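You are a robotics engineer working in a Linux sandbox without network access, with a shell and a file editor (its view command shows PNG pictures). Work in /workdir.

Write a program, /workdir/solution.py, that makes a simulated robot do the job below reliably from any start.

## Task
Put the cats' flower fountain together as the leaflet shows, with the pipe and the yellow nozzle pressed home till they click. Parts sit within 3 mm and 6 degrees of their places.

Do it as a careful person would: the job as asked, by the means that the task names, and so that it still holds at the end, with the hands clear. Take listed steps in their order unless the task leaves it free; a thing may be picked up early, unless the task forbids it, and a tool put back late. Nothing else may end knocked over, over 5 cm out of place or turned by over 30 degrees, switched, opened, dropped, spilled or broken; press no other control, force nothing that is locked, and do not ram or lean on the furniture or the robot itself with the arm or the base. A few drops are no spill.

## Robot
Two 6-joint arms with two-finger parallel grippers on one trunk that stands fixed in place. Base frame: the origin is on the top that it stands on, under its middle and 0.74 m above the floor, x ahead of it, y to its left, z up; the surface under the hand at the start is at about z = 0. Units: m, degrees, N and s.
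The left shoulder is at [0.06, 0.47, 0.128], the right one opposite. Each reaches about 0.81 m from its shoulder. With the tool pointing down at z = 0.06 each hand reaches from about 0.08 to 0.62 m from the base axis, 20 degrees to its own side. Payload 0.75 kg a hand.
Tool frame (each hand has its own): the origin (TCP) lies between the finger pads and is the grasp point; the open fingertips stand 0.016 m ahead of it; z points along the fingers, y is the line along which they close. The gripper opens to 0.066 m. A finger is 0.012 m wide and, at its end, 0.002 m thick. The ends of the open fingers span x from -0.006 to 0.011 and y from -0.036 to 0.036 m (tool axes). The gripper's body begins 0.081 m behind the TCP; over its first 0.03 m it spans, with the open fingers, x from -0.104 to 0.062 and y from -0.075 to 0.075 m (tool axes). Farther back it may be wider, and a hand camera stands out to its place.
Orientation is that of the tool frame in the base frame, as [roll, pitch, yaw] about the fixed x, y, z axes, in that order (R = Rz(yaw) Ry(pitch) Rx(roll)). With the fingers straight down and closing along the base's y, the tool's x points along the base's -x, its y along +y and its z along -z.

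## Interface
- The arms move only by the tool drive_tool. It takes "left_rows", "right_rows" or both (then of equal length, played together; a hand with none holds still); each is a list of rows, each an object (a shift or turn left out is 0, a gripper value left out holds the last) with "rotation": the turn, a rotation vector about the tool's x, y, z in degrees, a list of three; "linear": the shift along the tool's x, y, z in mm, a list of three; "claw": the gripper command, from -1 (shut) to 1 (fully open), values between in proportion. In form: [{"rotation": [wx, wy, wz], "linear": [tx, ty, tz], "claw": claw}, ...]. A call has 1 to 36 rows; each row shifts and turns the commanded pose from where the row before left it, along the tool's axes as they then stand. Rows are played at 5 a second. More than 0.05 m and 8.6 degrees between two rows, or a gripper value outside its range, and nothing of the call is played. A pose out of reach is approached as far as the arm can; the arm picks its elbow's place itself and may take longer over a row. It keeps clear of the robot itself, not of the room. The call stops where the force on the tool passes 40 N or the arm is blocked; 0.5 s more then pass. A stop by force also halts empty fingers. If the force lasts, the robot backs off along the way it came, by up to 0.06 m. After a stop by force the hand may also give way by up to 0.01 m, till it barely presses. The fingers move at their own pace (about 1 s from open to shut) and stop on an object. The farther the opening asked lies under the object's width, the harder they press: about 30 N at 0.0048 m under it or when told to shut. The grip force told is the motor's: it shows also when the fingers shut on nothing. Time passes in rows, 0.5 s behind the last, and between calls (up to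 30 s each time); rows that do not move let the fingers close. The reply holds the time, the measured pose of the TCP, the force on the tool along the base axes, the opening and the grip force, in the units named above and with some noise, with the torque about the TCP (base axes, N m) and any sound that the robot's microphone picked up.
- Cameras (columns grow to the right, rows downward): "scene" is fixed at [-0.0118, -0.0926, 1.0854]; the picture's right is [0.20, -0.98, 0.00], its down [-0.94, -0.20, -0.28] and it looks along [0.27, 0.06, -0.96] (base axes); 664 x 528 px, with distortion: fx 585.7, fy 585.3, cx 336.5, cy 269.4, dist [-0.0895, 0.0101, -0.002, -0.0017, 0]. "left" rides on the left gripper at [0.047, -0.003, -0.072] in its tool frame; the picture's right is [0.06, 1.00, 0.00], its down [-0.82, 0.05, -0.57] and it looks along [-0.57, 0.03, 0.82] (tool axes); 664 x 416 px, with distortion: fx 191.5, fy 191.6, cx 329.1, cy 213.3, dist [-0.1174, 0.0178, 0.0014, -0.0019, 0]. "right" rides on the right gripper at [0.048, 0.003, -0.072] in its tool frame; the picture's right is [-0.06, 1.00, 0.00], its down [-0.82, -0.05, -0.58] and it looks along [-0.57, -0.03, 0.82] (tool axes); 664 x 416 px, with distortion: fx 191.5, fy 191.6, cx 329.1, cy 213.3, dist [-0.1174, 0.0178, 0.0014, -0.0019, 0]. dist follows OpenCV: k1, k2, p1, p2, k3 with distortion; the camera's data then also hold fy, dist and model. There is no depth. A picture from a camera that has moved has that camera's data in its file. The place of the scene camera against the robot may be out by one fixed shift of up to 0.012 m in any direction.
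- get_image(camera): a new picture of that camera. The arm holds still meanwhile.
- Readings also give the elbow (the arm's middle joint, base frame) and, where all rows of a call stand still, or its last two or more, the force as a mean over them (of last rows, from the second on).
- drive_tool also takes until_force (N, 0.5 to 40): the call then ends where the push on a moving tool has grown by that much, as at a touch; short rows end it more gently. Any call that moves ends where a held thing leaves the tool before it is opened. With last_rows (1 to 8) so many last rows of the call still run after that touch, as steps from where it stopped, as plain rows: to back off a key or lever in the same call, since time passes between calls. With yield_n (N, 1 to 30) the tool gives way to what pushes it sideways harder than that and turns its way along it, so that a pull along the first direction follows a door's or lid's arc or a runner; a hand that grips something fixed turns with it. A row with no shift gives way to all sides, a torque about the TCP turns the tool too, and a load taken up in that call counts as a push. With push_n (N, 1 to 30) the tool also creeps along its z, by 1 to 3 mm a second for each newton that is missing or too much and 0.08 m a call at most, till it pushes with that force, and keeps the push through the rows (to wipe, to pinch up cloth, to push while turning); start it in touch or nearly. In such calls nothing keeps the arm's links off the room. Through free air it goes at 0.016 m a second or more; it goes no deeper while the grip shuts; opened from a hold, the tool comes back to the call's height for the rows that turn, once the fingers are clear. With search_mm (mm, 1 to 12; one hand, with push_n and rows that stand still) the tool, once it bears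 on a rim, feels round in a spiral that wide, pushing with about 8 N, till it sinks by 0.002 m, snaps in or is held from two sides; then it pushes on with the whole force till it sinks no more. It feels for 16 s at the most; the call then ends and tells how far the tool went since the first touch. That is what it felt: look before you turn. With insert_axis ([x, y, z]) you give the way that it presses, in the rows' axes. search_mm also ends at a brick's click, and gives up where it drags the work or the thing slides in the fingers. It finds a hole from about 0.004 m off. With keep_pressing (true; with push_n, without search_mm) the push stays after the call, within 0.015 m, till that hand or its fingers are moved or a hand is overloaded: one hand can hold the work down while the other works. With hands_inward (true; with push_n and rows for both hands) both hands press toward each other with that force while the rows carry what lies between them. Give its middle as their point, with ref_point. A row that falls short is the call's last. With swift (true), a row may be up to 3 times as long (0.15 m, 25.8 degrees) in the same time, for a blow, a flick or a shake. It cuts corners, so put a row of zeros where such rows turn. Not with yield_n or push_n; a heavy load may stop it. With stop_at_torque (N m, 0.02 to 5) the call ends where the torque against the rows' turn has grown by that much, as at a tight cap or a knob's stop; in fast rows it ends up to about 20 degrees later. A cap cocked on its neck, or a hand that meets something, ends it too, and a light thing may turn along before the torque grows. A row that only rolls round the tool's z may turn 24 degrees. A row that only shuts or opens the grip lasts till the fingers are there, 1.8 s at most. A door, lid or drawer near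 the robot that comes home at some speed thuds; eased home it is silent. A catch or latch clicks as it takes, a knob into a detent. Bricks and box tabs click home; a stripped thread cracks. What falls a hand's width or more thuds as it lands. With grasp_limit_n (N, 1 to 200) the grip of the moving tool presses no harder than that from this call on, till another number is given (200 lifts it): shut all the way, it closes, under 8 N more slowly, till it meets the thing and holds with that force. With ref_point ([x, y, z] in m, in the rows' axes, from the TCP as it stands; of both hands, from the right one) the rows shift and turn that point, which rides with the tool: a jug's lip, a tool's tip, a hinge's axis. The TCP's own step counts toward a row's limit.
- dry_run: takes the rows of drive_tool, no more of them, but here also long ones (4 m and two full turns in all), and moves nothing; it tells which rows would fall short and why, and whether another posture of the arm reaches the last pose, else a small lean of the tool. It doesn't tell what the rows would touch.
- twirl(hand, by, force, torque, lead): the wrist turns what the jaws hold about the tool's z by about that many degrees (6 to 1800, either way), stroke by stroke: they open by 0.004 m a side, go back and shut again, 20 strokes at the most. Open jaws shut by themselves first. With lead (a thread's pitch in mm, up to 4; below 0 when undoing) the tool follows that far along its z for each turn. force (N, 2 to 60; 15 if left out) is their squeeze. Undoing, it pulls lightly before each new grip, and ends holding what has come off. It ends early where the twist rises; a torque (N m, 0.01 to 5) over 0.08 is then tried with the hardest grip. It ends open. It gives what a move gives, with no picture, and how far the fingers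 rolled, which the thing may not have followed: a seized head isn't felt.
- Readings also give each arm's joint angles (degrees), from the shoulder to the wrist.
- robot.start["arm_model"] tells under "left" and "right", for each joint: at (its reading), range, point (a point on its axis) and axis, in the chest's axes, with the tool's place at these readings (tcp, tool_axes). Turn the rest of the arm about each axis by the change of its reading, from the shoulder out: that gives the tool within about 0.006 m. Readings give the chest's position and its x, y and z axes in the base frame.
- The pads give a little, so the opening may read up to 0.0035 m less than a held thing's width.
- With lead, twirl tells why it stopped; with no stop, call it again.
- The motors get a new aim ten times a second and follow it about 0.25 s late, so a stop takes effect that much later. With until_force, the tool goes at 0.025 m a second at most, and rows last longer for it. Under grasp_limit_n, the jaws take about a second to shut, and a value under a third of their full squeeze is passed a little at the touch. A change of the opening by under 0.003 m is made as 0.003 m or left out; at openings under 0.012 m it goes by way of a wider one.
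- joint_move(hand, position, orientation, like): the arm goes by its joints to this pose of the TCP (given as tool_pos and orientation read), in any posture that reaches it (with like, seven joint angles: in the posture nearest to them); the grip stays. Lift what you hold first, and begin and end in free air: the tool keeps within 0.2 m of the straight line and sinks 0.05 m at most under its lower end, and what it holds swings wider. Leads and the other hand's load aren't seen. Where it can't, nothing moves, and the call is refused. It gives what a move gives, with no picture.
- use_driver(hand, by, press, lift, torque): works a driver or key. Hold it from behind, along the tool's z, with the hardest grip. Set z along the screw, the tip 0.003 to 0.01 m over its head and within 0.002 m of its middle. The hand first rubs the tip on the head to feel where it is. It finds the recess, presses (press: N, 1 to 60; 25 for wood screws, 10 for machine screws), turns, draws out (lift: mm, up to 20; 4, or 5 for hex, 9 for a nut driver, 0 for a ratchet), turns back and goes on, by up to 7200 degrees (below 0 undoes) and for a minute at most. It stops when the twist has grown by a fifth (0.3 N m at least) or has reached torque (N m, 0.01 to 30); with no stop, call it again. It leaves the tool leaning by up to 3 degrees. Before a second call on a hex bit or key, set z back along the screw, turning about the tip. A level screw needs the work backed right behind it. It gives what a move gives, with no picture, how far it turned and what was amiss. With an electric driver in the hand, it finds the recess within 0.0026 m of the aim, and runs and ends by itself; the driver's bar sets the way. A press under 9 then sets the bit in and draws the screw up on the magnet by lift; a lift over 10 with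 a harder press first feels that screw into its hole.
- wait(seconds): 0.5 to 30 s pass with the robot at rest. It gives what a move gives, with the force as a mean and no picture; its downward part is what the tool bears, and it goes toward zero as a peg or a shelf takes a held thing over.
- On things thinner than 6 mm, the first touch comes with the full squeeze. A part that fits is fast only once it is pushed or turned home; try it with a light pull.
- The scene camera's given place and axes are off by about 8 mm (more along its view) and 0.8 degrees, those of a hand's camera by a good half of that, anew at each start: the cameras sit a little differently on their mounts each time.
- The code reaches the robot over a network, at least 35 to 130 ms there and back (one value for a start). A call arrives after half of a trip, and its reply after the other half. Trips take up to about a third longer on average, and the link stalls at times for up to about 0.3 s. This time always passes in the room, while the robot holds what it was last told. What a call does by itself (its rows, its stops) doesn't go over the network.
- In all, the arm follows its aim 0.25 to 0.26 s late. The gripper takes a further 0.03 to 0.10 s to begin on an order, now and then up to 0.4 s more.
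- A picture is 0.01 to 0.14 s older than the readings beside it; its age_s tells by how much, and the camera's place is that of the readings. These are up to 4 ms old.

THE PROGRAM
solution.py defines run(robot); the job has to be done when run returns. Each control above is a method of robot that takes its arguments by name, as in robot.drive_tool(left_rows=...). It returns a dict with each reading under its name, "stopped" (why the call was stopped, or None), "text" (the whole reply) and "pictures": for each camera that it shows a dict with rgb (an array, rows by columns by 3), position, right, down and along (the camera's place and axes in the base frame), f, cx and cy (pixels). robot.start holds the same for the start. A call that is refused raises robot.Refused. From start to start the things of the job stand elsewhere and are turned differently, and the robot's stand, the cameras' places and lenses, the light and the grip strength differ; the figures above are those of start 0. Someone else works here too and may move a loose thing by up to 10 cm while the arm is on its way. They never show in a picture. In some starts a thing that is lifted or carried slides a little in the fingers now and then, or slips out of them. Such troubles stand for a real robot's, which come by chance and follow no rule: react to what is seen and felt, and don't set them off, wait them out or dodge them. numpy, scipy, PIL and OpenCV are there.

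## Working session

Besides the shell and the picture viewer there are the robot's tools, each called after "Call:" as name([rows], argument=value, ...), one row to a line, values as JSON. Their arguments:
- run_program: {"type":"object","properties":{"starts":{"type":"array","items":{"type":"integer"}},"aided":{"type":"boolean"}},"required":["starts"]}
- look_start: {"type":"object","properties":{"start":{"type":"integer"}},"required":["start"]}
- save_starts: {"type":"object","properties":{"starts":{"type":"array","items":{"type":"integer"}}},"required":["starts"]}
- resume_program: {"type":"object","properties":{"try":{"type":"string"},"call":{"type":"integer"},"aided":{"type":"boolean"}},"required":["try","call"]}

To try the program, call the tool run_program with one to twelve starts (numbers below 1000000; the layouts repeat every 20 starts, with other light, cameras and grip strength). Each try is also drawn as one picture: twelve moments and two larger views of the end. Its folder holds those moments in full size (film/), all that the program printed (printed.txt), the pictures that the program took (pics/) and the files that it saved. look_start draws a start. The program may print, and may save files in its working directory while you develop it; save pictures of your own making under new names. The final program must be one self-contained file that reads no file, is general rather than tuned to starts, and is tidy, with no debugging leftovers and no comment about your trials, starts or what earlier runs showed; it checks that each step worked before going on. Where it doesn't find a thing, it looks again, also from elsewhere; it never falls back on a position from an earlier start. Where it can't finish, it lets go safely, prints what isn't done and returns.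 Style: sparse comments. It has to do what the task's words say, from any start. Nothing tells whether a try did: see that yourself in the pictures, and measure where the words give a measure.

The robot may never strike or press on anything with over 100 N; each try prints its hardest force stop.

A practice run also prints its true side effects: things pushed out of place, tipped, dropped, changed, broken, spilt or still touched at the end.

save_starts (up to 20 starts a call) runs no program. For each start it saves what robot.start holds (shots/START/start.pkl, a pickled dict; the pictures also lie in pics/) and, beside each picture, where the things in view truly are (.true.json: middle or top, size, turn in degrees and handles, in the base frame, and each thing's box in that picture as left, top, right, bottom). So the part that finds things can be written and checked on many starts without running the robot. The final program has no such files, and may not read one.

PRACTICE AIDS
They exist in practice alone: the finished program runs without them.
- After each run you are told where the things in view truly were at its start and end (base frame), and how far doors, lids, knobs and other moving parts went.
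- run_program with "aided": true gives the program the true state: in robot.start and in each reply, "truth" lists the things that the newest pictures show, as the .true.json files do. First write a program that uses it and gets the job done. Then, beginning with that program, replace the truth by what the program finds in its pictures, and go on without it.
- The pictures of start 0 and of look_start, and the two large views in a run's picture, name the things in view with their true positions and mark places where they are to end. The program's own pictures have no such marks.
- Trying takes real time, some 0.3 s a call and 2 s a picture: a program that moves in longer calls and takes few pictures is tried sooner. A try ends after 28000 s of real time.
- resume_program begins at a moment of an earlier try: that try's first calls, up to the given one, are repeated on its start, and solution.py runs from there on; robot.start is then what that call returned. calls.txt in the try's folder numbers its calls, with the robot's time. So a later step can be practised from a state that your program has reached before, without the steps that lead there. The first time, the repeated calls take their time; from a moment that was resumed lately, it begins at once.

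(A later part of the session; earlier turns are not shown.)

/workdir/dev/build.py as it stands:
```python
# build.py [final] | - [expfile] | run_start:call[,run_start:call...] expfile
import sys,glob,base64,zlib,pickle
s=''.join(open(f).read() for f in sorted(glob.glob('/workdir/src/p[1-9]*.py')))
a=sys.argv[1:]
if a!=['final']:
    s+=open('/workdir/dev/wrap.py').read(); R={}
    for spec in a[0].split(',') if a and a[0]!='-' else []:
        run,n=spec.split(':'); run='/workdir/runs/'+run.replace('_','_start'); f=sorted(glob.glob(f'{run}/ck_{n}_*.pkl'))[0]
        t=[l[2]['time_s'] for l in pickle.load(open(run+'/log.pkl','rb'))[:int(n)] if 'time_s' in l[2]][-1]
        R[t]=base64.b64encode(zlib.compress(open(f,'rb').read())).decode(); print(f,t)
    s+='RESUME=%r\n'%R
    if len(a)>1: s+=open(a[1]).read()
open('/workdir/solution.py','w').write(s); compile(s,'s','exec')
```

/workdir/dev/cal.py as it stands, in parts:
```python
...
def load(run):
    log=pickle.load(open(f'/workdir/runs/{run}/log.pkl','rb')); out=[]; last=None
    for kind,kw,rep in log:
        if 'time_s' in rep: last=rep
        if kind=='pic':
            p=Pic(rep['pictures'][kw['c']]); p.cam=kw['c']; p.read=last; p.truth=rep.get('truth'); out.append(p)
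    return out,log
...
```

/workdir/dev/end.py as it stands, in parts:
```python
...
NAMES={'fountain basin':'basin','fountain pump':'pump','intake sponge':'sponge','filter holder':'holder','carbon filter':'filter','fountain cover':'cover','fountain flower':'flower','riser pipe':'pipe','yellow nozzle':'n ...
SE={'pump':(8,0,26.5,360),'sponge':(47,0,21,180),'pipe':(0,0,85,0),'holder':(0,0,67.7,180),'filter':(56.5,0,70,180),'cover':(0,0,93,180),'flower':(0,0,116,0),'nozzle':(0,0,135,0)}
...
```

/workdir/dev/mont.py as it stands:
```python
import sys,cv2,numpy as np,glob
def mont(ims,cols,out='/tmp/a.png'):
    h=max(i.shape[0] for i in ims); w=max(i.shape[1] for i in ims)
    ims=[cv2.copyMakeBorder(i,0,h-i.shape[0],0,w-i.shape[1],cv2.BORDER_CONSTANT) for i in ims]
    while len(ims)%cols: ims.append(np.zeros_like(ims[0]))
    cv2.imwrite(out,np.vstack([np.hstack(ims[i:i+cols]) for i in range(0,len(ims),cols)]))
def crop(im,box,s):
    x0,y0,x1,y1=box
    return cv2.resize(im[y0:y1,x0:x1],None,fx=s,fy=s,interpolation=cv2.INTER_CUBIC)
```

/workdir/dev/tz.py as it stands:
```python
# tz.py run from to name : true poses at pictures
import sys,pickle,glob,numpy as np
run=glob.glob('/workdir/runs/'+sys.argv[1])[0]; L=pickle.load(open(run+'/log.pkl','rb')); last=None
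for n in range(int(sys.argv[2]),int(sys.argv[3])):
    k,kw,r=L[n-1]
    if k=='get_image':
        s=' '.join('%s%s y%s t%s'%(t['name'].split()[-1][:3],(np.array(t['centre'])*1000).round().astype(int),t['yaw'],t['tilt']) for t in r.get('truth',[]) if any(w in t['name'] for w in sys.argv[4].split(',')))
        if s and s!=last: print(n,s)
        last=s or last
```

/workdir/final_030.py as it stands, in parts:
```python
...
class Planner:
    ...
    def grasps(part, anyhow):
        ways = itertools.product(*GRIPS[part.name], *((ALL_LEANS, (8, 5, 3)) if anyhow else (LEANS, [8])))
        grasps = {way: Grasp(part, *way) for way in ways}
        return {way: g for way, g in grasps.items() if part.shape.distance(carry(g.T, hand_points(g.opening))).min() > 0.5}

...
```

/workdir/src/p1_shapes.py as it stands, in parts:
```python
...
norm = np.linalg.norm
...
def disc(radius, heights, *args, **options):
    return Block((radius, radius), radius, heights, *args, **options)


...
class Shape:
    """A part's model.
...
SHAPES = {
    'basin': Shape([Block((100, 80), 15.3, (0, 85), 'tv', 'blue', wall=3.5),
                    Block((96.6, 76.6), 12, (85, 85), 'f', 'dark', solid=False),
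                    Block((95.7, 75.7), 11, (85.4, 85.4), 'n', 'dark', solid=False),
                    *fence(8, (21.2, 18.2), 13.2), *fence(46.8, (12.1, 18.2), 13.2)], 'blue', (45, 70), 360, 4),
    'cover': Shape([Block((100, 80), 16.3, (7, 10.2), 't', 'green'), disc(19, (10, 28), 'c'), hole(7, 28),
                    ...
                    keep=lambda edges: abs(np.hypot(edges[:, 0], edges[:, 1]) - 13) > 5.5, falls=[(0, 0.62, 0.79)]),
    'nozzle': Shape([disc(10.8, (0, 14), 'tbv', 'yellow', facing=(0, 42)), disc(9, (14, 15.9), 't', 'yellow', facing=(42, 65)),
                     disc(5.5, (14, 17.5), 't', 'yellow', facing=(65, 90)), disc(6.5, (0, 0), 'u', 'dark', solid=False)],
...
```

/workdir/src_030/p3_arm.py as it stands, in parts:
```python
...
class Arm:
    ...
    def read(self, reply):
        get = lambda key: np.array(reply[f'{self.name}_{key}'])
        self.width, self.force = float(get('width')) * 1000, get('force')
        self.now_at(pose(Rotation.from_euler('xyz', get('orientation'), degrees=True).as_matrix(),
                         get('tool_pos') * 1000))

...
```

```bash
cd /workdir; export OMP_NUM_THREADS=1; python3 - <<'E'
p='src/p1_shapes.py'; s=open(p).read()
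s=s.replace("facing=(0, 42)), disc(9, (14, 15.9), 't', 'yellow', facing=(42, 65)),","facing=(0, 40)), disc(9.3, (14, 15.8), 't', 'yellow', facing=(40, 65)),")
open(p,'w').write(s)
E
grep -n -A3 "'nozzle': Shape" src/p1_shapes.py
cat > dev/end2.py <<'E'
import sys,glob,pickle,numpy as np
exec(open('/workdir/dev/end.py').read().split('for run')[0].split('\n',1)[1])
rows={}
for run in sorted(sum((glob.glob('/workdir/runs/'+g) for g in sys.argv[1:]),[])):
    try: L=pickle.load(open(run+'/log.pkl','rb'))
    except Exception: continue
    if sum(str(r.get('heard')).count('snap') for k,kw,r in L)<2: continue
    B=None; last={}
    for k,kw,r in L:
        if k!='get_image': continue
        for t in r.get('truth',[]):
            if t['name']=='fountain basin': B=t
        for t in r.get('truth',[]):
            n=NAMES.get(t['name'])
            if n in SE and B:
                a=np.radians(B['yaw']); d=(np.array(t['centre'])-B['centre'])*1e3; x,y=d[0]*np.cos(a)+d[1]*np.sin(a),-d[0]*np.sin(a)+d[1]*np.cos(a); s=SE[n]
                key=n; sx=s[0]
                if n=='filter':
                    if np.hypot(x,y)>110: continue
                    key+='+-'[int(x<0)]; sx*=np.sign(x)
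                last[key]=(x-sx,y-s[1],t['centre'][2]*1e3-s[2],(t['yaw']-B['yaw']+s[3]/2)%s[3]-s[3]/2 if s[3] else 0,t['tilt'])
    for k,v in last.items(): rows.setdefault(k,[]).append(v)
np.set_printoptions(precision=1,suppress=True,linewidth=200)
for k,v in rows.items():
    v=np.array(v); d=np.linalg.norm(v[:,:3],axis=1)
    print('%-8s'%k,len(v),'median',np.median(v,0),'sd',1.48*np.median(abs(v-np.median(v,0)),0),'largest',np.sort(d)[-6:],'yaw',np.sort(abs(v[:,3]))[-3:])
E
python3 dev/end2.py '02[1-5]*' '030*'
```

```text
272:    'nozzle': Shape([disc(10.8, (0, 14), 'tbv', 'yellow', facing=(0, 40)), disc(9.3, (14, 15.8), 't', 'yellow', facing=(40, 65)),
273-                     disc(5.5, (14, 17.5), 't', 'yellow', facing=(65, 90)), disc(6.5, (0, 0), 'u', 'dark', solid=False)],
274-                    'yellow', (10, 7), 0, 2, falls=(Y, -Z, (0, 0.87, -0.5))),
275-    'pipe': Shape([disc(5.8, (0, 11), 'bv', 'dark'), disc(6.1, (11, 97), 'tv', 'grey'), hole(3.7, 98)],
pump     54 median [-0.   0.1  0.5  0.   0. ] sd [0.3 0.6 0.  0.  0. ] largest [1.3 1.4 1.4 1.5 1.5 1.7] yaw [1. 1. 1.]
sponge   54 median [-0.7  0.4  0.   0.   0. ] sd [0.6 0.6 0.  0.  0. ] largest [1.7 1.8 1.8 1.9 2.  2. ] yaw [1. 1. 1.]
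holder   54 median [0.  0.  0.3 0.  0. ] sd [0.5 0.4 0.  0.  0. ] largest [1.4 1.4 1.4 2.  2.3 2.3] yaw [1. 1. 1.]
cover    54 median [0. 0. 0. 0. 0.] sd [0.4 0.2 0.  0.  0. ] largest [1.4 1.4 1.4 1.4 1.4 1.4] yaw [1. 1. 1.]
flower   54 median [0. 0. 0. 0. 0.] sd [0.1 0.1 0.  0.  0. ] largest [1.4 1.4 1.4 1.4 1.4 1.4] yaw [0. 0. 0.]
pipe     54 median [0. 0. 0. 0. 0.] sd [0. 0. 0. 0. 0.] largest [1.4 1.4 1.4 1.4 1.4 1.4] yaw [0. 0. 0.]
nozzle   54 median [0. 0. 0. 0. 2.] sd [0.  0.  0.  0.  1.5] largest [1.4 1.4 1.4 1.4 1.4 1.4] yaw [0. 0. 0.]
filter+  54 median [-0.5  0.   0.   0.   0. ] sd [1.1 1.4 0.  0.  0. ] largest [2.1 2.6 2.6 2.6 2.8 3. ] yaw [1. 1. 1.]
filter-  54 median [ 0.4 -0.1  0.   0.   0. ] sd [0.9 1.2 0.  0.  0. ] largest [1.8 1.9 2.2 2.3 2.4 2.5] yaw [1. 1. 1.]
```

```bash
cd /workdir; python3 - <<'E'
p='src/p1_shapes.py'; s=open(p).read()
old=s[s.index("    'nozzle': Shape(["):s.index("    'pipe': Shape([")]
new='''    'nozzle': Shape([disc(10.8, (0, 14), 'tbv', 'yellow', facing=(0, 40)), disc(6.5, (0, 0), 'u', 'dark', solid=False),
                     disc(9.3, (14, 15.8), 't', 'yellow', facing=(40, 65)),
                     disc(5.5, (14, 17.5), 't', 'yellow', facing=(65, 90))],
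                    'yellow', (10, 7), 0, 2, falls=(Y, -Z, (0, 0.87, -0.5))),
'''
open(p,'w').write(s.replace(old,new))
E
cd dev; python3 - <<'E'
from lib import *
import importlib.util
sp=importlib.util.spec_from_file_location('o','/workdir/final_030.py'); o=importlib.util.module_from_spec(sp); sp.loader.exec_module(o)
for k in SHAPES:
    a,b=SHAPES[k].edges,o.SHAPES[k].edges
    print(k,a.shape,b.shape,a.shape==b.shape and abs(a-b).max())
sh=SHAPES['nozzle']; print(sh.middle,sh.size,[ (r[2,3]) for r in sh.rests],[r[2,3] for r in o.SHAPES['nozzle'].rests])
part=type('P',(),dict(name='nozzle',shape=sh))()
print(len(Planner.grasps(part,False)),len(Planner.grasps(part,True)))
part.shape=o.SHAPES['nozzle']; print(len(Planner.grasps(part,False)),len(Planner.grasps(part,True)))
E
cd ..; python3 dev/build.py -
```

```text
basin (1580, 14) (1580, 14) 6.123233995736766e-17
cover (468, 14) (468, 14) 6.123233995736766e-17
holder (836, 14) (836, 14) 6.123233995736766e-17
filter (642, 14) (642, 14) 6.123233995736766e-17
pump (436, 14) (436, 14) 6.123233995736766e-17
sponge (326, 14) (326, 14) 6.123233995736766e-17
squeezed sponge (130, 14) (130, 14) 6.123233995736766e-17
flower (184, 14) (184, 14) 6.070848880062641e-17
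nozzle (488, 14) (400, 14) False
pipe (1444, 14) (1444, 14) 6.005577771483278e-17
Traceback (most recent call last):
  File "<stdin>", line 6, in <module>
    return umr_maximum(a, axis, None, out, keepdims, initial, where)
ValueError: zero-size array to reduction operation maximum which has no identity
```

```bash
cd /workdir/dev; python3 - <<'E'
from lib import *
import importlib.util
sp=importlib.util.spec_from_file_location('o','/workdir/final_030.py'); o=importlib.util.module_from_spec(sp); sp.loader.exec_module(o)
sh=SHAPES['nozzle']; print(sh.middle,sh.size,[round(r[2,3],1) for r in sh.rests],[round(r[2,3],1) for r in o.SHAPES['nozzle'].rests])
part=type('P',(),dict(name='nozzle',shape=sh))()
print(len(Planner.grasps(part,False)),len(Planner.grasps(part,True)))
part.shape=o.SHAPES['nozzle']; print(len(Planner.grasps(part,False)),len(Planner.grasps(part,True)))
E
```

```text
[ 0.00  0.00  8.75] 13.899730213209178 [np.float64(0.0), np.float64(10.4), np.float64(17.5), np.float64(16.0)] [np.float64(0.0), np.float64(10.4), np.float64(18.0), np.float64(16.0)]
168 2304
168 2304
```

Call:
run_program(starts=[195,196,197,198,199,202,203,205,209,212], aided=true)

```text
start 195: the program ran to its end; ended at 1060 s after 582 calls; force stops 0; side effects: none; picture: runs/031_start195/film.png
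truly, at the start (base frame, m): fountain basin middle [0.37, -0.1, 0.043], turned 3.0 degrees; fountain pump middle [0.262, 0.274, 0.026], turned -90.0 degrees; intake sponge middle [0.262, 0.207, 0.02], turned -90.0 degrees; filter holder middle [0.394, -0.381, 0.019], turned -91.0 degrees; carbon filter middle [0.263, -0.31, 0.017], turned -1.0 degrees; carbon filter middle [0.26, -0.446, 0.017], turned -1.0 degrees; fountain cover middle [0.395, 0.21, 0.019], turned -90.0 degrees; fountain flower middle [0.267, 0.08, 0.014], turned -90.0 degrees; riser pipe middle [0.262, 0.147, 0.054], turned -90.0 degrees; yellow nozzle middle [0.367, 0.07, 0.014], turned -90.0 degrees; flower fountain tray middle [0.347, 0.182, 0.013], turned -90.0 degrees; flower fountain leaflet middle [0.619, -0.168, 0.133], turned -91.0 degrees; flower fountain tray middle [0.349, -0.38, 0.008], turned -91.0 degrees; green shorts middle [0.365, 0.462, 0.036], its own corners (two of the hem, then the upper outer ends) [[0.404, 0.51, 0.005], [0.294, 0.49, 0.005], [0.277, 0.513, 0.03], [0.407, 0.553, 0.009]], the middle of its top edge [0.279, 0.47, 0.049], 19% lying open; clothes basket middle [0.355, 0.46, 0.043], turned -90.0 degrees
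truly, at the end (base frame, m): fountain basin middle [0.37, -0.1, 0.043], turned 3.0 degrees; filter holder middle [0.369, -0.1, 0.068], turned 3.0 degrees; carbon filter middle [0.313, -0.103, 0.07], turned 3.0 degrees; fountain cover middle [0.37, -0.1, 0.093], turned -177.0 degrees; fountain flower middle [0.369, -0.101, 0.116], turned -117.0 degrees; yellow nozzle middle [0.37, -0.1, 0.135], turned -21.0 degrees; green shorts middle [0.365, 0.462, 0.036], its own corners (two of the hem, then the upper outer ends) [[0.404, 0.51, 0.005], [0.294, 0.49, 0.005], [0.277, 0.513, 0.03], [0.407, 0.553, 0.009]], the middle of its top edge [0.279, 0.47, 0.049], 19% lying open; clothes basket middle [0.355, 0.46, 0.043], turned -90.0 degrees; flower fountain tray middle [0.349, -0.38, 0.008], turned -91.0 degrees; flower fountain tray middle [0.347, 0.181, 0.013], turned -90.0 degrees; flower fountain leaflet middle [0.619, -0.168, 0.133], turned -91.0 degrees
Trouble with the pump: the pump has slipped out of the fingers.
Trouble with the pump: no hand can take the pump to its place.
Trouble with the pump: the left arm was stopped in row 13 (left hand): the held thing left the tool; the commanded pose is now the measured one.
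Trouble with the pump: the pump is not where it was.
The fountain is put together.
calls 582 t 1059.8 cpu 176

start 196: the program ran to its end; ended at 805 s after 482 calls; force stops 0; side effects: none; picture: runs/031_start196/film.png
truly, at the start (base frame, m): fountain basin middle [0.339, -0.035, 0.043], turned -170.0 degrees; fountain pump middle [0.268, 0.366, 0.026], turned -88.0 degrees; intake sponge middle [0.27, 0.299, 0.02], turned -88.0 degrees; filter holder middle [0.402, -0.3, 0.019], turned -91.0 degrees; carbon filter middle [0.27, -0.23, 0.017], turned -1.0 degrees; carbon filter middle [0.268, -0.366, 0.017], turned -1.0 degrees; fountain cover middle [0.403, 0.308, 0.019], turned -88.0 degrees; fountain flower middle [0.28, 0.173, 0.014], turned -88.0 degrees; riser pipe middle [0.272, 0.24, 0.054], turned -88.0 degrees; yellow nozzle middle [0.38, 0.167, 0.014], turned -88.0 degrees; flower fountain tray middle [0.356, 0.278, 0.013], turned -88.0 degrees; flower fountain tray middle [0.357, -0.299, 0.008], turned -91.0 degrees; flower fountain leaflet middle [0.625, -0.04, 0.133], turned -90.0 degrees
truly, at the end (base frame, m): fountain basin middle [0.339, -0.036, 0.043], turned -170.0 degrees; filter holder middle [0.34, -0.036, 0.068], turned 10.0 degrees; carbon filter middle [0.285, -0.045, 0.07], turned 10.0 degrees; fountain cover middle [0.34, -0.036, 0.093], turned -170.0 degrees; fountain flower middle [0.34, -0.036, 0.116], turned -48.0 degrees; yellow nozzle middle [0.34, -0.036, 0.135], turned -56.0 degrees; green shorts middle [0.365, 0.562, 0.036], its own corners (two of the hem, then the upper outer ends) [[0.404, 0.61, 0.005], [0.294, 0.59, 0.005], [0.277, 0.613, 0.03], [0.407, 0.653, 0.009]], the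 middle of its top edge [0.279, 0.57, 0.049], 19% lying open; clothes basket middle [0.355, 0.56, 0.043], turned -90.0 degrees; flower fountain tray middle [0.357, -0.299, 0.008], turned -91.0 degrees; flower fountain tray middle [0.356, 0.278, 0.013], turned -88.0 degrees
Trouble with the sponge: the sponge is not where it was.
The fountain is put together.
calls 482 t 804.5 cpu 98

start 197: the program ran to its end; ended at 782 s after 482 calls; force stops 0; side effects: none; picture: runs/031_start197/film.png
truly, at the start (base frame, m): fountain basin middle [0.403, -0.041, 0.043], turned 172.0 degrees; fountain pump middle [0.27, 0.307, 0.026], turned -90.0 degrees; intake sponge middle [0.27, 0.24, 0.02], turned -90.0 degrees; filter holder middle [0.392, -0.326, 0.019], turned -87.0 degrees; carbon filter middle [0.255, -0.266, 0.017], turned 3.0 degrees; carbon filter middle [0.263, -0.401, 0.017], turned 3.0 degrees; fountain cover middle [0.403, 0.243, 0.019], turned -90.0 degrees; fountain flower middle [0.275, 0.113, 0.014], turned -90.0 degrees; riser pipe middle [0.27, 0.18, 0.054], turned -90.0 degrees; yellow nozzle middle [0.375, 0.103, 0.014], turned -90.0 degrees; flower fountain tray middle [0.355, 0.215, 0.013], turned -90.0 degrees; flower fountain leaflet middle [0.625, -0.09, 0.133], turned -90.0 degrees; flower fountain tray middle [0.347, -0.328, 0.008], turned -87.0 degrees; green shorts middle [0.365, 0.512, 0.036], its own corners (two of the hem, then the upper outer ends) [[0.404, 0.56, 0.005], [0.294, 0.54, 0.005], [0.277, 0.563, 0.03], [0.407, 0.603, 0.009]], the middle of its top edge [0.279, 0.52, 0.049], 19% lying open; clothes basket middle [0.355, 0.51, 0.043], turned -90.0 degrees
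truly, at the end (base frame, m): fountain basin middle [0.403, -0.041, 0.043], turned 172.0 degrees; filter holder middle [0.403, -0.041, 0.068], turned -8.0 degrees; carbon filter middle [0.348, -0.033, 0.07], turned 172.0 degrees; fountain cover middle [0.403, -0.042, 0.093], turned -8.0 degrees; fountain flower middle [0.402, -0.041, 0.116], turned -69.0 degrees; yellow nozzle middle [0.403, -0.042, 0.135], turned -44.0 degrees; green shorts middle [0.365, 0.512, 0.036], its own corners (two of the hem, then the upper outer ends) [[0.404, 0.56, 0.005], [0.294, 0.54, 0.005], [0.277, 0.563, 0.03], [0.407, 0.603, 0.009]], the middle of its top edge [0.279, 0.52, 0.049], 19% lying open; clothes basket middle [0.355, 0.51, 0.043], turned -90.0 degrees; flower fountain tray middle [0.347, -0.328, 0.008], turned -87.0 degrees; flower fountain tray middle [0.355, 0.215, 0.013], turned -90.0 degrees
The fountain is put together.
calls 482 t 781.6 cpu 96

start 198: the program ran to its end; ended at 846 s after 502 calls; force stops 0; side effects: none; picture: runs/031_start198/film.png
truly, at the start (base frame, m): fountain basin middle [0.367, -0.108, 0.043], turned -20.0 degrees; fountain pump middle [0.272, 0.282, 0.026], turned -92.0 degrees; intake sponge middle [0.269, 0.215, 0.02], turned -92.0 degrees; filter holder middle [0.391, -0.432, 0.019], turned -82.0 degrees; carbon filter middle [0.249, -0.383, 0.017], turned 8.0 degrees; carbon filter middle [0.268, -0.517, 0.017], turned 8.0 degrees; fountain cover middle [0.402, 0.213, 0.019], turned -92.0 degrees; fountain flower middle [0.268, 0.088, 0.014], turned -92.0 degrees; riser pipe middle [0.266, 0.155, 0.054], turned -92.0 degrees; yellow nozzle middle [0.368, 0.074, 0.014], turned -92.0 degrees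; flower fountain tray middle [0.353, 0.187, 0.013], turned -92.0 degrees; flower fountain leaflet middle [0.625, -0.09, 0.133], turned -90.0 degrees; flower fountain tray middle [0.346, -0.438, 0.008], turned -82.0 degrees
truly, at the end (base frame, m): fountain basin middle [0.367, -0.108, 0.043], turned -20.0 degrees; filter holder middle [0.367, -0.107, 0.068], turned -20.0 degrees; carbon filter middle [0.315, -0.088, 0.07], turned -20.0 degrees; fountain cover middle [0.367, -0.107, 0.093], turned 160.0 degrees; fountain flower middle [0.367, -0.107, 0.116], turned -140.0 degrees; yellow nozzle middle [0.368, -0.108, 0.135], turned -46.0 degrees; green shorts middle [0.365, 0.512, 0.036], its own corners (two of the hem, then the upper outer ends) [[0.404, 0.56, 0.005], [0.294, 0.54, 0.005], [0.277, 0.563, 0.03], [0.407, 0.603, 0.009]], the middle of its top edge [0.279, 0.52, 0.049], 19% lying open; clothes basket middle [0.355, 0.51, 0.043], turned -90.0 degrees; flower fountain tray middle [0.346, -0.438, 0.008], turned -82.0 degrees; flower fountain tray middle [0.353, 0.186, 0.013], turned -92.0 degrees
The fountain is put together.
calls 502 t 845.9 cpu 97

start 199: the program ran to its end; ended at 693 s after 428 calls; force stops 0; side effects: none; picture: runs/031_start199/film.png
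truly, at the start (base frame, m): fountain basin middle [0.3, -0.031, 0.043], turned 29.0 degrees; fountain pump middle [0.27, 0.357, 0.026], turned -90.0 degrees; intake sponge middle [0.27, 0.29, 0.02], turned -90.0 degrees; filter holder middle [0.4, -0.345, 0.019], turned -90.0 degrees; carbon filter middle [0.267, -0.277, 0.017], turned 0.0 degrees; carbon filter middle [0.267, -0.413, 0.017], turned 0.0 degrees; fountain cover middle [0.403, 0.293, 0.019], turned -90.0 degrees; fountain flower middle [0.275, 0.163, 0.014], turned -90.0 degrees; riser pipe middle [0.27, 0.23, 0.054], turned -90.0 degrees; yellow nozzle middle [0.375, 0.153, 0.014], turned -90.0 degrees; flower fountain tray middle [0.355, 0.265, 0.013], turned -90.0 degrees; green shorts middle [0.365, 0.562, 0.036], its own corners (two of the hem, then the upper outer ends) [[0.404, 0.61, 0.005], [0.294, 0.59, 0.005], [0.277, 0.613, 0.03], [0.407, 0.653, 0.009]], the middle of its top edge [0.279, 0.57, 0.049], 19% lying open; clothes basket middle [0.355, 0.56, 0.043], turned -90.0 degrees; flower fountain leaflet middle [0.618, -0.072, 0.133], turned -91.0 degrees; flower fountain tray middle [0.355, -0.345, 0.008], turned -90.0 degrees
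truly, at the end (base frame, m): fountain basin middle [0.299, -0.031, 0.043], turned 29.0 degrees; filter holder middle [0.299, -0.03, 0.068], turned 29.0 degrees; carbon filter middle [0.25, -0.058, 0.07], turned 29.0 degrees; fountain cover middle [0.299, -0.03, 0.093], turned -151.0 degrees; fountain flower middle [0.299, -0.03, 0.116], turned -90.0 degrees; yellow nozzle middle [0.299, -0.031, 0.135], turned -111.0 degrees; green shorts middle [0.365, 0.562, 0.036], its own corners (two of the hem, then the upper outer ends) [[0.404, 0.61, 0.005], [0.294, 0.59, 0.005], [0.277, 0.613, 0.03], [0.407, 0.653, 0.009]], the middle of its top edge [0.279, 0.57, 0.049], 19% lying open; clothes basket middle [0.355, 0.56, 0.043], turned -90.0 degrees; flower fountain tray middle [0.355, -0.345, 0.008], turned -90.0 degrees; flower fountain tray middle [0.355, 0.265, 0.013], turned -90.0 degrees
The fountain is put together.
calls 428 t 693.3 cpu 92

start 202: the program ran to its end; ended at 815 s after 494 calls; force stops 0; side effects: none; picture: runs/031_start202/film.png
truly, at the start (base frame, m): fountain basin middle [0.356, -0.048, 0.043], turned -6.0 degrees; fountain pump middle [0.227, 0.331, 0.026], turned -78.0 degrees; intake sponge middle [0.241, 0.266, 0.02], turned -78.0 degrees; filter holder middle [0.407, -0.38, 0.019], turned -91.0 degrees; carbon filter middle [0.276, -0.309, 0.017], turned -1.0 degrees; carbon filter middle [0.272, -0.445, 0.017], turned -1.0 degrees; fountain cover middle [0.37, 0.297, 0.019], turned -78.0 degrees; fountain flower middle [0.272, 0.143, 0.014], turned -78.0 degrees; riser pipe middle [0.253, 0.207, 0.054], turned -78.0 degrees; yellow nozzle middle [0.372, 0.154, 0.014], turned -78.0 degrees; flower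 fountain tray middle [0.329, 0.259, 0.013], turned -78.0 degrees; flower fountain leaflet middle [0.625, -0.04, 0.133], turned -90.0 degrees; flower fountain tray middle [0.362, -0.379, 0.008], turned -91.0 degrees
truly, at the end (base frame, m): fountain basin middle [0.356, -0.048, 0.043], turned -6.0 degrees; filter holder middle [0.357, -0.048, 0.068], turned -6.0 degrees; carbon filter middle [0.301, -0.041, 0.07], turned -6.0 degrees; fountain cover middle [0.356, -0.048, 0.093], turned 174.0 degrees; fountain flower middle [0.357, -0.048, 0.116], turned -66.0 degrees; yellow nozzle middle [0.356, -0.048, 0.135], turned -53.0 degrees; green shorts middle [0.365, 0.562, 0.036], its own corners (two of the hem, then the upper outer ends) [[0.404, 0.61, 0.005], [0.294, 0.59, 0.005], [0.277, 0.613, 0.03], [0.407, 0.653, 0.009]], the middle of its top edge [0.279, 0.57, 0.049], 19% lying open; clothes basket middle [0.355, 0.56, 0.043], turned -90.0 degrees; flower fountain tray middle [0.362, -0.379, 0.008], turned -91.0 degrees; flower fountain tray middle [0.329, 0.259, 0.013], turned -78.0 degrees
The fountain is put together.
calls 494 t 815.0 cpu 106

start 203: the program ran to its end; ended at 1070 s after 656 calls; force stops 2, the hardest at 49 N; side effects: none; picture: runs/031_start203/film.png
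truly, at the start (base frame, m): fountain basin middle [0.314, -0.039, 0.043], turned -6.0 degrees; fountain pump middle [0.276, 0.359, 0.026], turned -91.0 degrees; intake sponge middle [0.275, 0.292, 0.02], turned -91.0 degrees; filter holder middle [0.393, -0.375, 0.019], turned -92.0 degrees; carbon filter middle [0.262, -0.302, 0.017], turned -2.0 degrees; carbon filter middle [0.258, -0.438, 0.017], turned -2.0 degrees; fountain cover middle [0.409, 0.293, 0.019], turned -91.0 degrees; fountain flower middle [0.279, 0.165, 0.014], turned -91.0 degrees; riser pipe middle [0.275, 0.232, 0.054], turned -91.0 degrees; yellow nozzle middle [0.379, 0.154, 0.014], turned -91.0 degrees; flower fountain tray middle [0.36, 0.266, 0.013], turned -91.0 degrees; flower fountain leaflet middle [0.626, -0.057, 0.133], turned -90.0 degrees; green shorts middle [0.365, 0.562, 0.036], its own corners (two of the hem, then the upper outer ends) [[0.404, 0.61, 0.005], [0.294, 0.59, 0.005], [0.277, 0.613, 0.03], [0.407, 0.653, 0.009]], the middle of its top edge [0.279, 0.57, 0.049], 19% lying open; clothes basket middle [0.355, 0.56, 0.043], turned -90.0 degrees; flower fountain tray middle [0.348, -0.373, 0.008], turned -92.0 degrees
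truly, at the end (base frame, m): fountain basin middle [0.172, 0.035, 0.043], turned 5.0 degrees; carbon filter middle [0.229, 0.04, 0.073], turned -175.0 degrees; carbon filter middle [0.118, 0.031, 0.072], turned 4.0 degrees; fountain cover middle [0.173, 0.035, 0.093], turned -175.0 degrees; fountain flower middle [0.174, 0.035, 0.116], turned 125.0 degrees; yellow nozzle middle [0.173, 0.033, 0.145], turned 30.0 degrees; green shorts middle [0.365, 0.562, 0.036], its own corners (two of the hem, then the upper outer ends) [[0.404, 0.61, 0.005], [0.294, 0.59, 0.005], [0.277, 0.613, 0.03], [0.407, 0.653, 0.009]], the middle of its top edge [0.279, 0.57, 0.049], 19% lying open; clothes basket middle [0.355, 0.56, 0.043], turned -90.0 degrees; flower fountain tray middle [0.348, -0.373, 0.008], turned -92.0 degrees; flower fountain tray middle [0.36, 0.266, 0.013], turned -91.0 degrees
Trouble with the sponge: the sponge is not where it was.
Trouble with the holder: the holder has slipped out of the fingers.
Trouble with the filter: the filter has slipped out of the fingers.
Trouble with the nozzle: the nozzle does not go in.
The fountain is put together.
calls 656 t 1070.4 cpu 123

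start 205: the program ran to its end; ended at 791 s after 504 calls; force stops 0; side effects: none; picture: runs/031_start205/film.png
truly, at the start (base frame, m): fountain basin middle [0.319, -0.053, 0.043], turned 92.0 degrees; fountain pump middle [0.27, 0.307, 0.026], turned -90.0 degrees; intake sponge middle [0.27, 0.24, 0.02], turned -90.0 degrees; filter holder middle [0.39, -0.356, 0.019], turned -95.0 degrees; carbon filter middle [0.263, -0.277, 0.017], turned -5.0 degrees; carbon filter middle [0.252, -0.413, 0.017], turned -5.0 degrees; fountain cover middle [0.403, 0.243, 0.019], turned -90.0 degrees; fountain flower middle [0.275, 0.113, 0.014], turned -90.0 degrees; riser pipe middle [0.27, 0.18, 0.054], turned -90.0 degrees; yellow nozzle middle [0.375, 0.103, 0.014], turned -90.0 degrees; flower fountain tray middle [0.355, 0.215, 0.013], turned -90.0 degrees; flower fountain leaflet middle [0.623, -0.071, 0.133], turned -90.0 degrees; green shorts middle [0.365, 0.512, 0.036], its own corners (two of the hem, then the upper outer ends) [[0.404, 0.56, 0.005], [0.294, 0.54, 0.005], [0.277, 0.563, 0.03], [0.407, 0.603, 0.009]], the middle of its top edge [0.279, 0.52, 0.049], 19% lying open; clothes basket middle [0.355, 0.51, 0.043], turned -90.0 degrees; flower fountain tray middle [0.345, -0.352, 0.008], turned -95.0 degrees
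truly, at the end (base frame, m): fountain basin middle [0.319, -0.053, 0.043], turned 92.0 degrees; carbon filter middle [0.318, 0.004, 0.07], turned -88.0 degrees; carbon filter middle [0.322, -0.108, 0.07], turned 92.0 degrees; fountain cover middle [0.319, -0.052, 0.093], turned -88.0 degrees; fountain flower middle [0.319, -0.052, 0.116], turned -26.0 degrees; yellow nozzle middle [0.319, -0.053, 0.135], turned -62.0 degrees; green shorts middle [0.365, 0.512, 0.036], its own corners (two of the hem, then the upper outer ends) [[0.404, 0.56, 0.005], [0.294, 0.54, 0.005], [0.277, 0.563, 0.03], [0.407, 0.603, 0.009]], the middle of its top edge [0.279, 0.52, 0.049], 19% lying open; clothes basket middle [0.355, 0.51, 0.043], turned -90.0 degrees; flower fountain tray middle [0.345, -0.352, 0.008], turned -95.0 degrees; flower fountain tray middle [0.355, 0.215, 0.013], turned -90.0 degrees
The fountain is put together.
calls 504 t 790.7 cpu 92

start 209: the program ran to its end; ended at 868 s after 511 calls; force stops 0; side effects: none; picture: runs/031_start209/film.png
truly, at the start (base frame, m): fountain basin middle [0.292, -0.045, 0.043], turned 38.0 degrees; fountain pump middle [0.28, 0.367, 0.026], turned -94.0 degrees; intake sponge middle [0.275, 0.3, 0.02], turned -94.0 degrees; filter holder middle [0.398, -0.376, 0.019], turned -94.0 degrees; carbon filter middle [0.27, -0.299, 0.017], turned -4.0 degrees; carbon filter middle [0.261, -0.435, 0.017], turned -4.0 degrees; fountain cover middle [0.408, 0.295, 0.019], turned -94.0 degrees; fountain flower middle [0.273, 0.173, 0.014], turned -94.0 degrees; riser pipe middle [0.272, 0.24, 0.054], turned -94.0 degrees; yellow nozzle middle [0.372, 0.157, 0.014], turned -94.0 degrees; flower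 fountain tray middle [0.359, 0.27, 0.013], turned -94.0 degrees; flower fountain leaflet middle [0.625, -0.04, 0.133], turned -90.0 degrees; green shorts middle [0.364, 0.562, 0.036], its own corners (two of the hem, then the upper outer ends) [[0.404, 0.61, 0.005], [0.294, 0.591, 0.005], [0.277, 0.613, 0.03], [0.407, 0.653, 0.009]], the middle of its top edge [0.279, 0.57, 0.049], 19% lying open; clothes basket middle [0.355, 0.56, 0.043], turned -90.0 degrees; flower fountain tray middle [0.353, -0.373, 0.008], turned -94.0 degrees
truly, at the end (base frame, m): fountain basin middle [0.292, -0.045, 0.043], turned 38.0 degrees; filter holder middle [0.291, -0.046, 0.068], turned 38.0 degrees; carbon filter middle [0.246, -0.08, 0.07], turned 38.0 degrees; fountain cover middle [0.291, -0.045, 0.093], turned -142.0 degrees; fountain flower middle [0.291, -0.046, 0.116], turned -20.0 degrees; yellow nozzle middle [0.292, -0.045, 0.135], turned -151.0 degrees; flower fountain tray middle [0.353, -0.373, 0.008], turned -94.0 degrees; green shorts middle [0.364, 0.562, 0.036], its own corners (two of the hem, then the upper outer ends) [[0.404, 0.61, 0.005], [0.294, 0.591, 0.005], [0.277, 0.613, 0.03], [0.407, 0.653, 0.009]], the middle of its top edge [0.279, 0.57, 0.049], 19% lying open; clothes basket middle [0.355, 0.56, 0.043], turned -90.0 degrees; flower fountain tray middle [0.359, 0.27, 0.013], turned -94.0 degrees
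Trouble with the filter: the filter is not where it was.
The fountain is put together.
calls 511 t 867.8 cpu 115

start 212: the program ran to its end; ended at 719 s after 447 calls; force stops 0; side effects: none; picture: runs/031_start212/film.png
truly, at the start (base frame, m): fountain basin middle [0.284, -0.047, 0.043], turned -112.0 degrees; fountain pump middle [0.271, 0.337, 0.026], turned -89.0 degrees; intake sponge middle [0.272, 0.27, 0.02], turned -89.0 degrees; filter holder middle [0.395, -0.357, 0.019], turned -91.0 degrees; carbon filter middle [0.263, -0.287, 0.017], turned -1.0 degrees; carbon filter middle [0.261, -0.423, 0.017], turned -1.0 degrees; fountain cover middle [0.405, 0.276, 0.019], turned -89.0 degrees; fountain flower middle [0.28, 0.143, 0.014], turned -89.0 degrees; riser pipe middle [0.273, 0.21, 0.054], turned -89.0 degrees; yellow nozzle middle [0.38, 0.135, 0.014], turned -89.0 degrees; flower fountain leaflet middle [0.625, -0.017, 0.133], turned -90.0 degrees; flower fountain tray middle [0.358, 0.247, 0.013], turned -89.0 degrees; flower fountain tray middle [0.35, -0.356, 0.008], turned -91.0 degrees; green shorts middle [0.364, 0.562, 0.036], its own corners (two of the hem, then the upper outer ends) [[0.404, 0.61, 0.005], [0.294, 0.591, 0.005], [0.277, 0.613, 0.03], [0.407, 0.653, 0.009]], the middle of its top edge [0.279, 0.57, 0.049], 19% lying open; clothes basket middle [0.355, 0.56, 0.043], turned -90.0 degrees
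truly, at the end (base frame, m): fountain basin middle [0.284, -0.047, 0.043], turned -112.0 degrees; filter holder middle [0.285, -0.046, 0.068], turned -112.0 degrees; carbon filter middle [0.306, 0.006, 0.07], turned 68.0 degrees; carbon filter middle [0.263, -0.098, 0.07], turned 68.0 degrees; fountain cover middle [0.284, -0.046, 0.093], turned -112.0 degrees; fountain flower middle [0.284, -0.047, 0.116], turned -53.0 degrees; yellow nozzle middle [0.285, -0.047, 0.135], turned -107.0 degrees; green shorts middle [0.364, 0.562, 0.036], its own corners (two of the hem, then the upper outer ends) [[0.404, 0.61, 0.005], [0.294, 0.591, 0.005], [0.277, 0.613, 0.03], [0.407, 0.653, 0.009]], the middle of its top edge [0.279, 0.57, 0.049], 19% lying open; clothes basket middle [0.355, 0.56, 0.043], turned -90.0 degrees; flower fountain tray middle [0.35, -0.356, 0.008], turned -91.0 degrees; flower fountain tray middle [0.358, 0.247, 0.013], turned -89.0 degrees
Trouble with the filter: the filter is not where it was.
The fountain is put together.
calls 447 t 718.9 cpu 82
```

```bash
cd /workdir; export OMP_NUM_THREADS=1; python3 dev/noz.py '031*'; python3 dev/end.py '031*'; grep -nE "HEARD|TROUBLE|stopped|== advance [a-z]|blocked" runs/031_start203/trace.txt | cut -c1-220; python3 dev/tz.py 031_start203 1 657 basin
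```

```text
031_start195 l lean -36.9 roll  -3.4 F 17.1 q4   -3 q5   47 q6   11 pipe [0] 0110000|1100
031_start196 l lean -20.9 roll  -2.6 F 22.0 q4    4 q5   67 q6   -4 pipe [0] 0001111|2222
031_start197 l lean -28.8 roll   0.4 F 23.3 q4   -3 q5   58 q6    6 pipe [1] 0000011|1100
031_start198 l lean -37.4 roll  -0.9 F 19.4 q4    6 q5   48 q6   -8 pipe [0] 0000011|0000
031_start199 l lean -10.7 roll   3.8 F 17.4 q4   -2 q5   80 q6  -11 pipe [0] 0000000|0000
031_start202 l lean -17.1 roll  -4.8 F 18.2 q4    1 q5   74 q6   12 pipe [0] 0111112|1122
031_start195 snaps 2 
031_start196 snaps 2 
031_start197 snaps 2 
031_start198 snaps 2 
031_start199 snaps 2 
031_start202 snaps 2 
031_start203 snaps 2  holder(2 1 2 y0 t2) pipe(2 -0 10 y0 t2) nozzle(1 -2 10 y0 t4) filter+(1 0 3 y0 t2) filter-(-2 1 2 y-1 t2)
031_start205 snaps 2 
031_start209 snaps 2  filter+(-2 1 0 y0 t0)
031_start212 snaps 2 
44:== advance pump call 27
96:#63 t118.8 l 5 feel [320.0 -44.3  35.7] F [-5.3  8.9 -0.4] w39.2 stopped in row 5 (left hand): it sank and bears again, or is held from two sides; the commanded pose is now the measured one 
110:== advance sponge call 70
121:== TROUBLE in fetch the sponge is not where it was
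122:== TROUBLE in advance the sponge is not where it was
123:== advance sponge call 78
179:== advance sponge call 111
231:== advance pipe call 148
281:#189 t342.9 l 4  [309.6 -50.0  84.0] F [-0.8  1.0 24.8] w11.1  HEARD snap
296:== advance holder call 198
312:#212 t377.3 r 8  [ 396.2 -373.3   60.1] F [-1.3 -0.9  0.3] w0.0 stopped in row 8 (right hand): the held thing left the tool; the commanded pose is now the measured one 
313:== TROUBLE in fetch the holder has slipped out of the fingers
314:== TROUBLE in advance the holder has slipped out of the fingers
315:== advance holder call 212
405:== advance filter call 280
426:#297 t525.2 r 36  [360.4 -82.1 172.4] F [ 4.6  6.2  2.6] w0.0 stopped in row 30 (right hand): the held thing left the tool; the commanded pose is now the measured one 
428:== TROUBLE in put the filter has slipped out of the fingers
429:== TROUBLE in advance the filter has slipped out of the fingers
430:== advance filter call 298
495:== advance filter call 340
543:== advance cover call 374
609:== advance flower call 426
673:== advance nozzle call 474
878:== TROUBLE in put the nozzle does not go in
879:== TROUBLE in advance the nozzle does not go in
880:== advance nozzle call 643
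887:#648 t1054.0 l 15  [ 153.6   28.4  150.5] F [-0.6  9.8 -4.4] w20.5 stopped in row 7 (left hand): the force on the tool passed its limit at 49 N (the readings are from after the stop); the commanded pose is now the me
888:#649 t1058.8 l 36  [ 153.4   27.5  150.1] F [-0.9  5.6 -1.2] w20.5 stopped in row 21 (left hand): the force on the tool passed its limit at 40 N (the readings are from after the stop); the commanded pose is now the m
897:== advance nozzle call 655
1 bas[314 -39  43] y-6.0 t0
64 bas[315 -41  43] y-6.0 t0
612 bas[314 -39  43] y-6.0 t0
639 bas[314 -38  43] y-6.0 t0
647 bas[185  32  43] y6.0 t0
653 bas[172  35  43] y5.0 t0Traceback (most recent call last):
  File "/workdir/dev/noz.py", line 22, in <module>
    print(run[-12:],h[0],'lean %5.1f roll %5.1f'%(lean,roll),'F %4.1f'%max(L[i][2][h+'_force'][2] for i in range(s-4,s+1)),'q4 %4.0f q5 %4.0f q6 %4.0f'%tuple(q[4:]),'pipe',pipe[-1:] ,''.join(seq))
                                                                       ~~~^^^^^^^^^^^^^^^^^^^^^^^^^^^^^^^^^^^^^^^^^^^^^^^^
  File "/workdir/dev/noz.py", line 22, in <genexpr>
    print(run[-12:],h[0],'lean %5.1f roll %5.1f'%(lean,roll),'F %4.1f'%max(L[i][2][h+'_force'][2] for i in range(s-4,s+1)),'q4 %4.0f q5 %4.0f q6 %4.0f'%tuple(q[4:]),'pipe',pipe[-1:] ,''.join(seq))
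                                                                           ~~~~~~~^^^^^^^^^^^^
KeyError: 'left_force'
```

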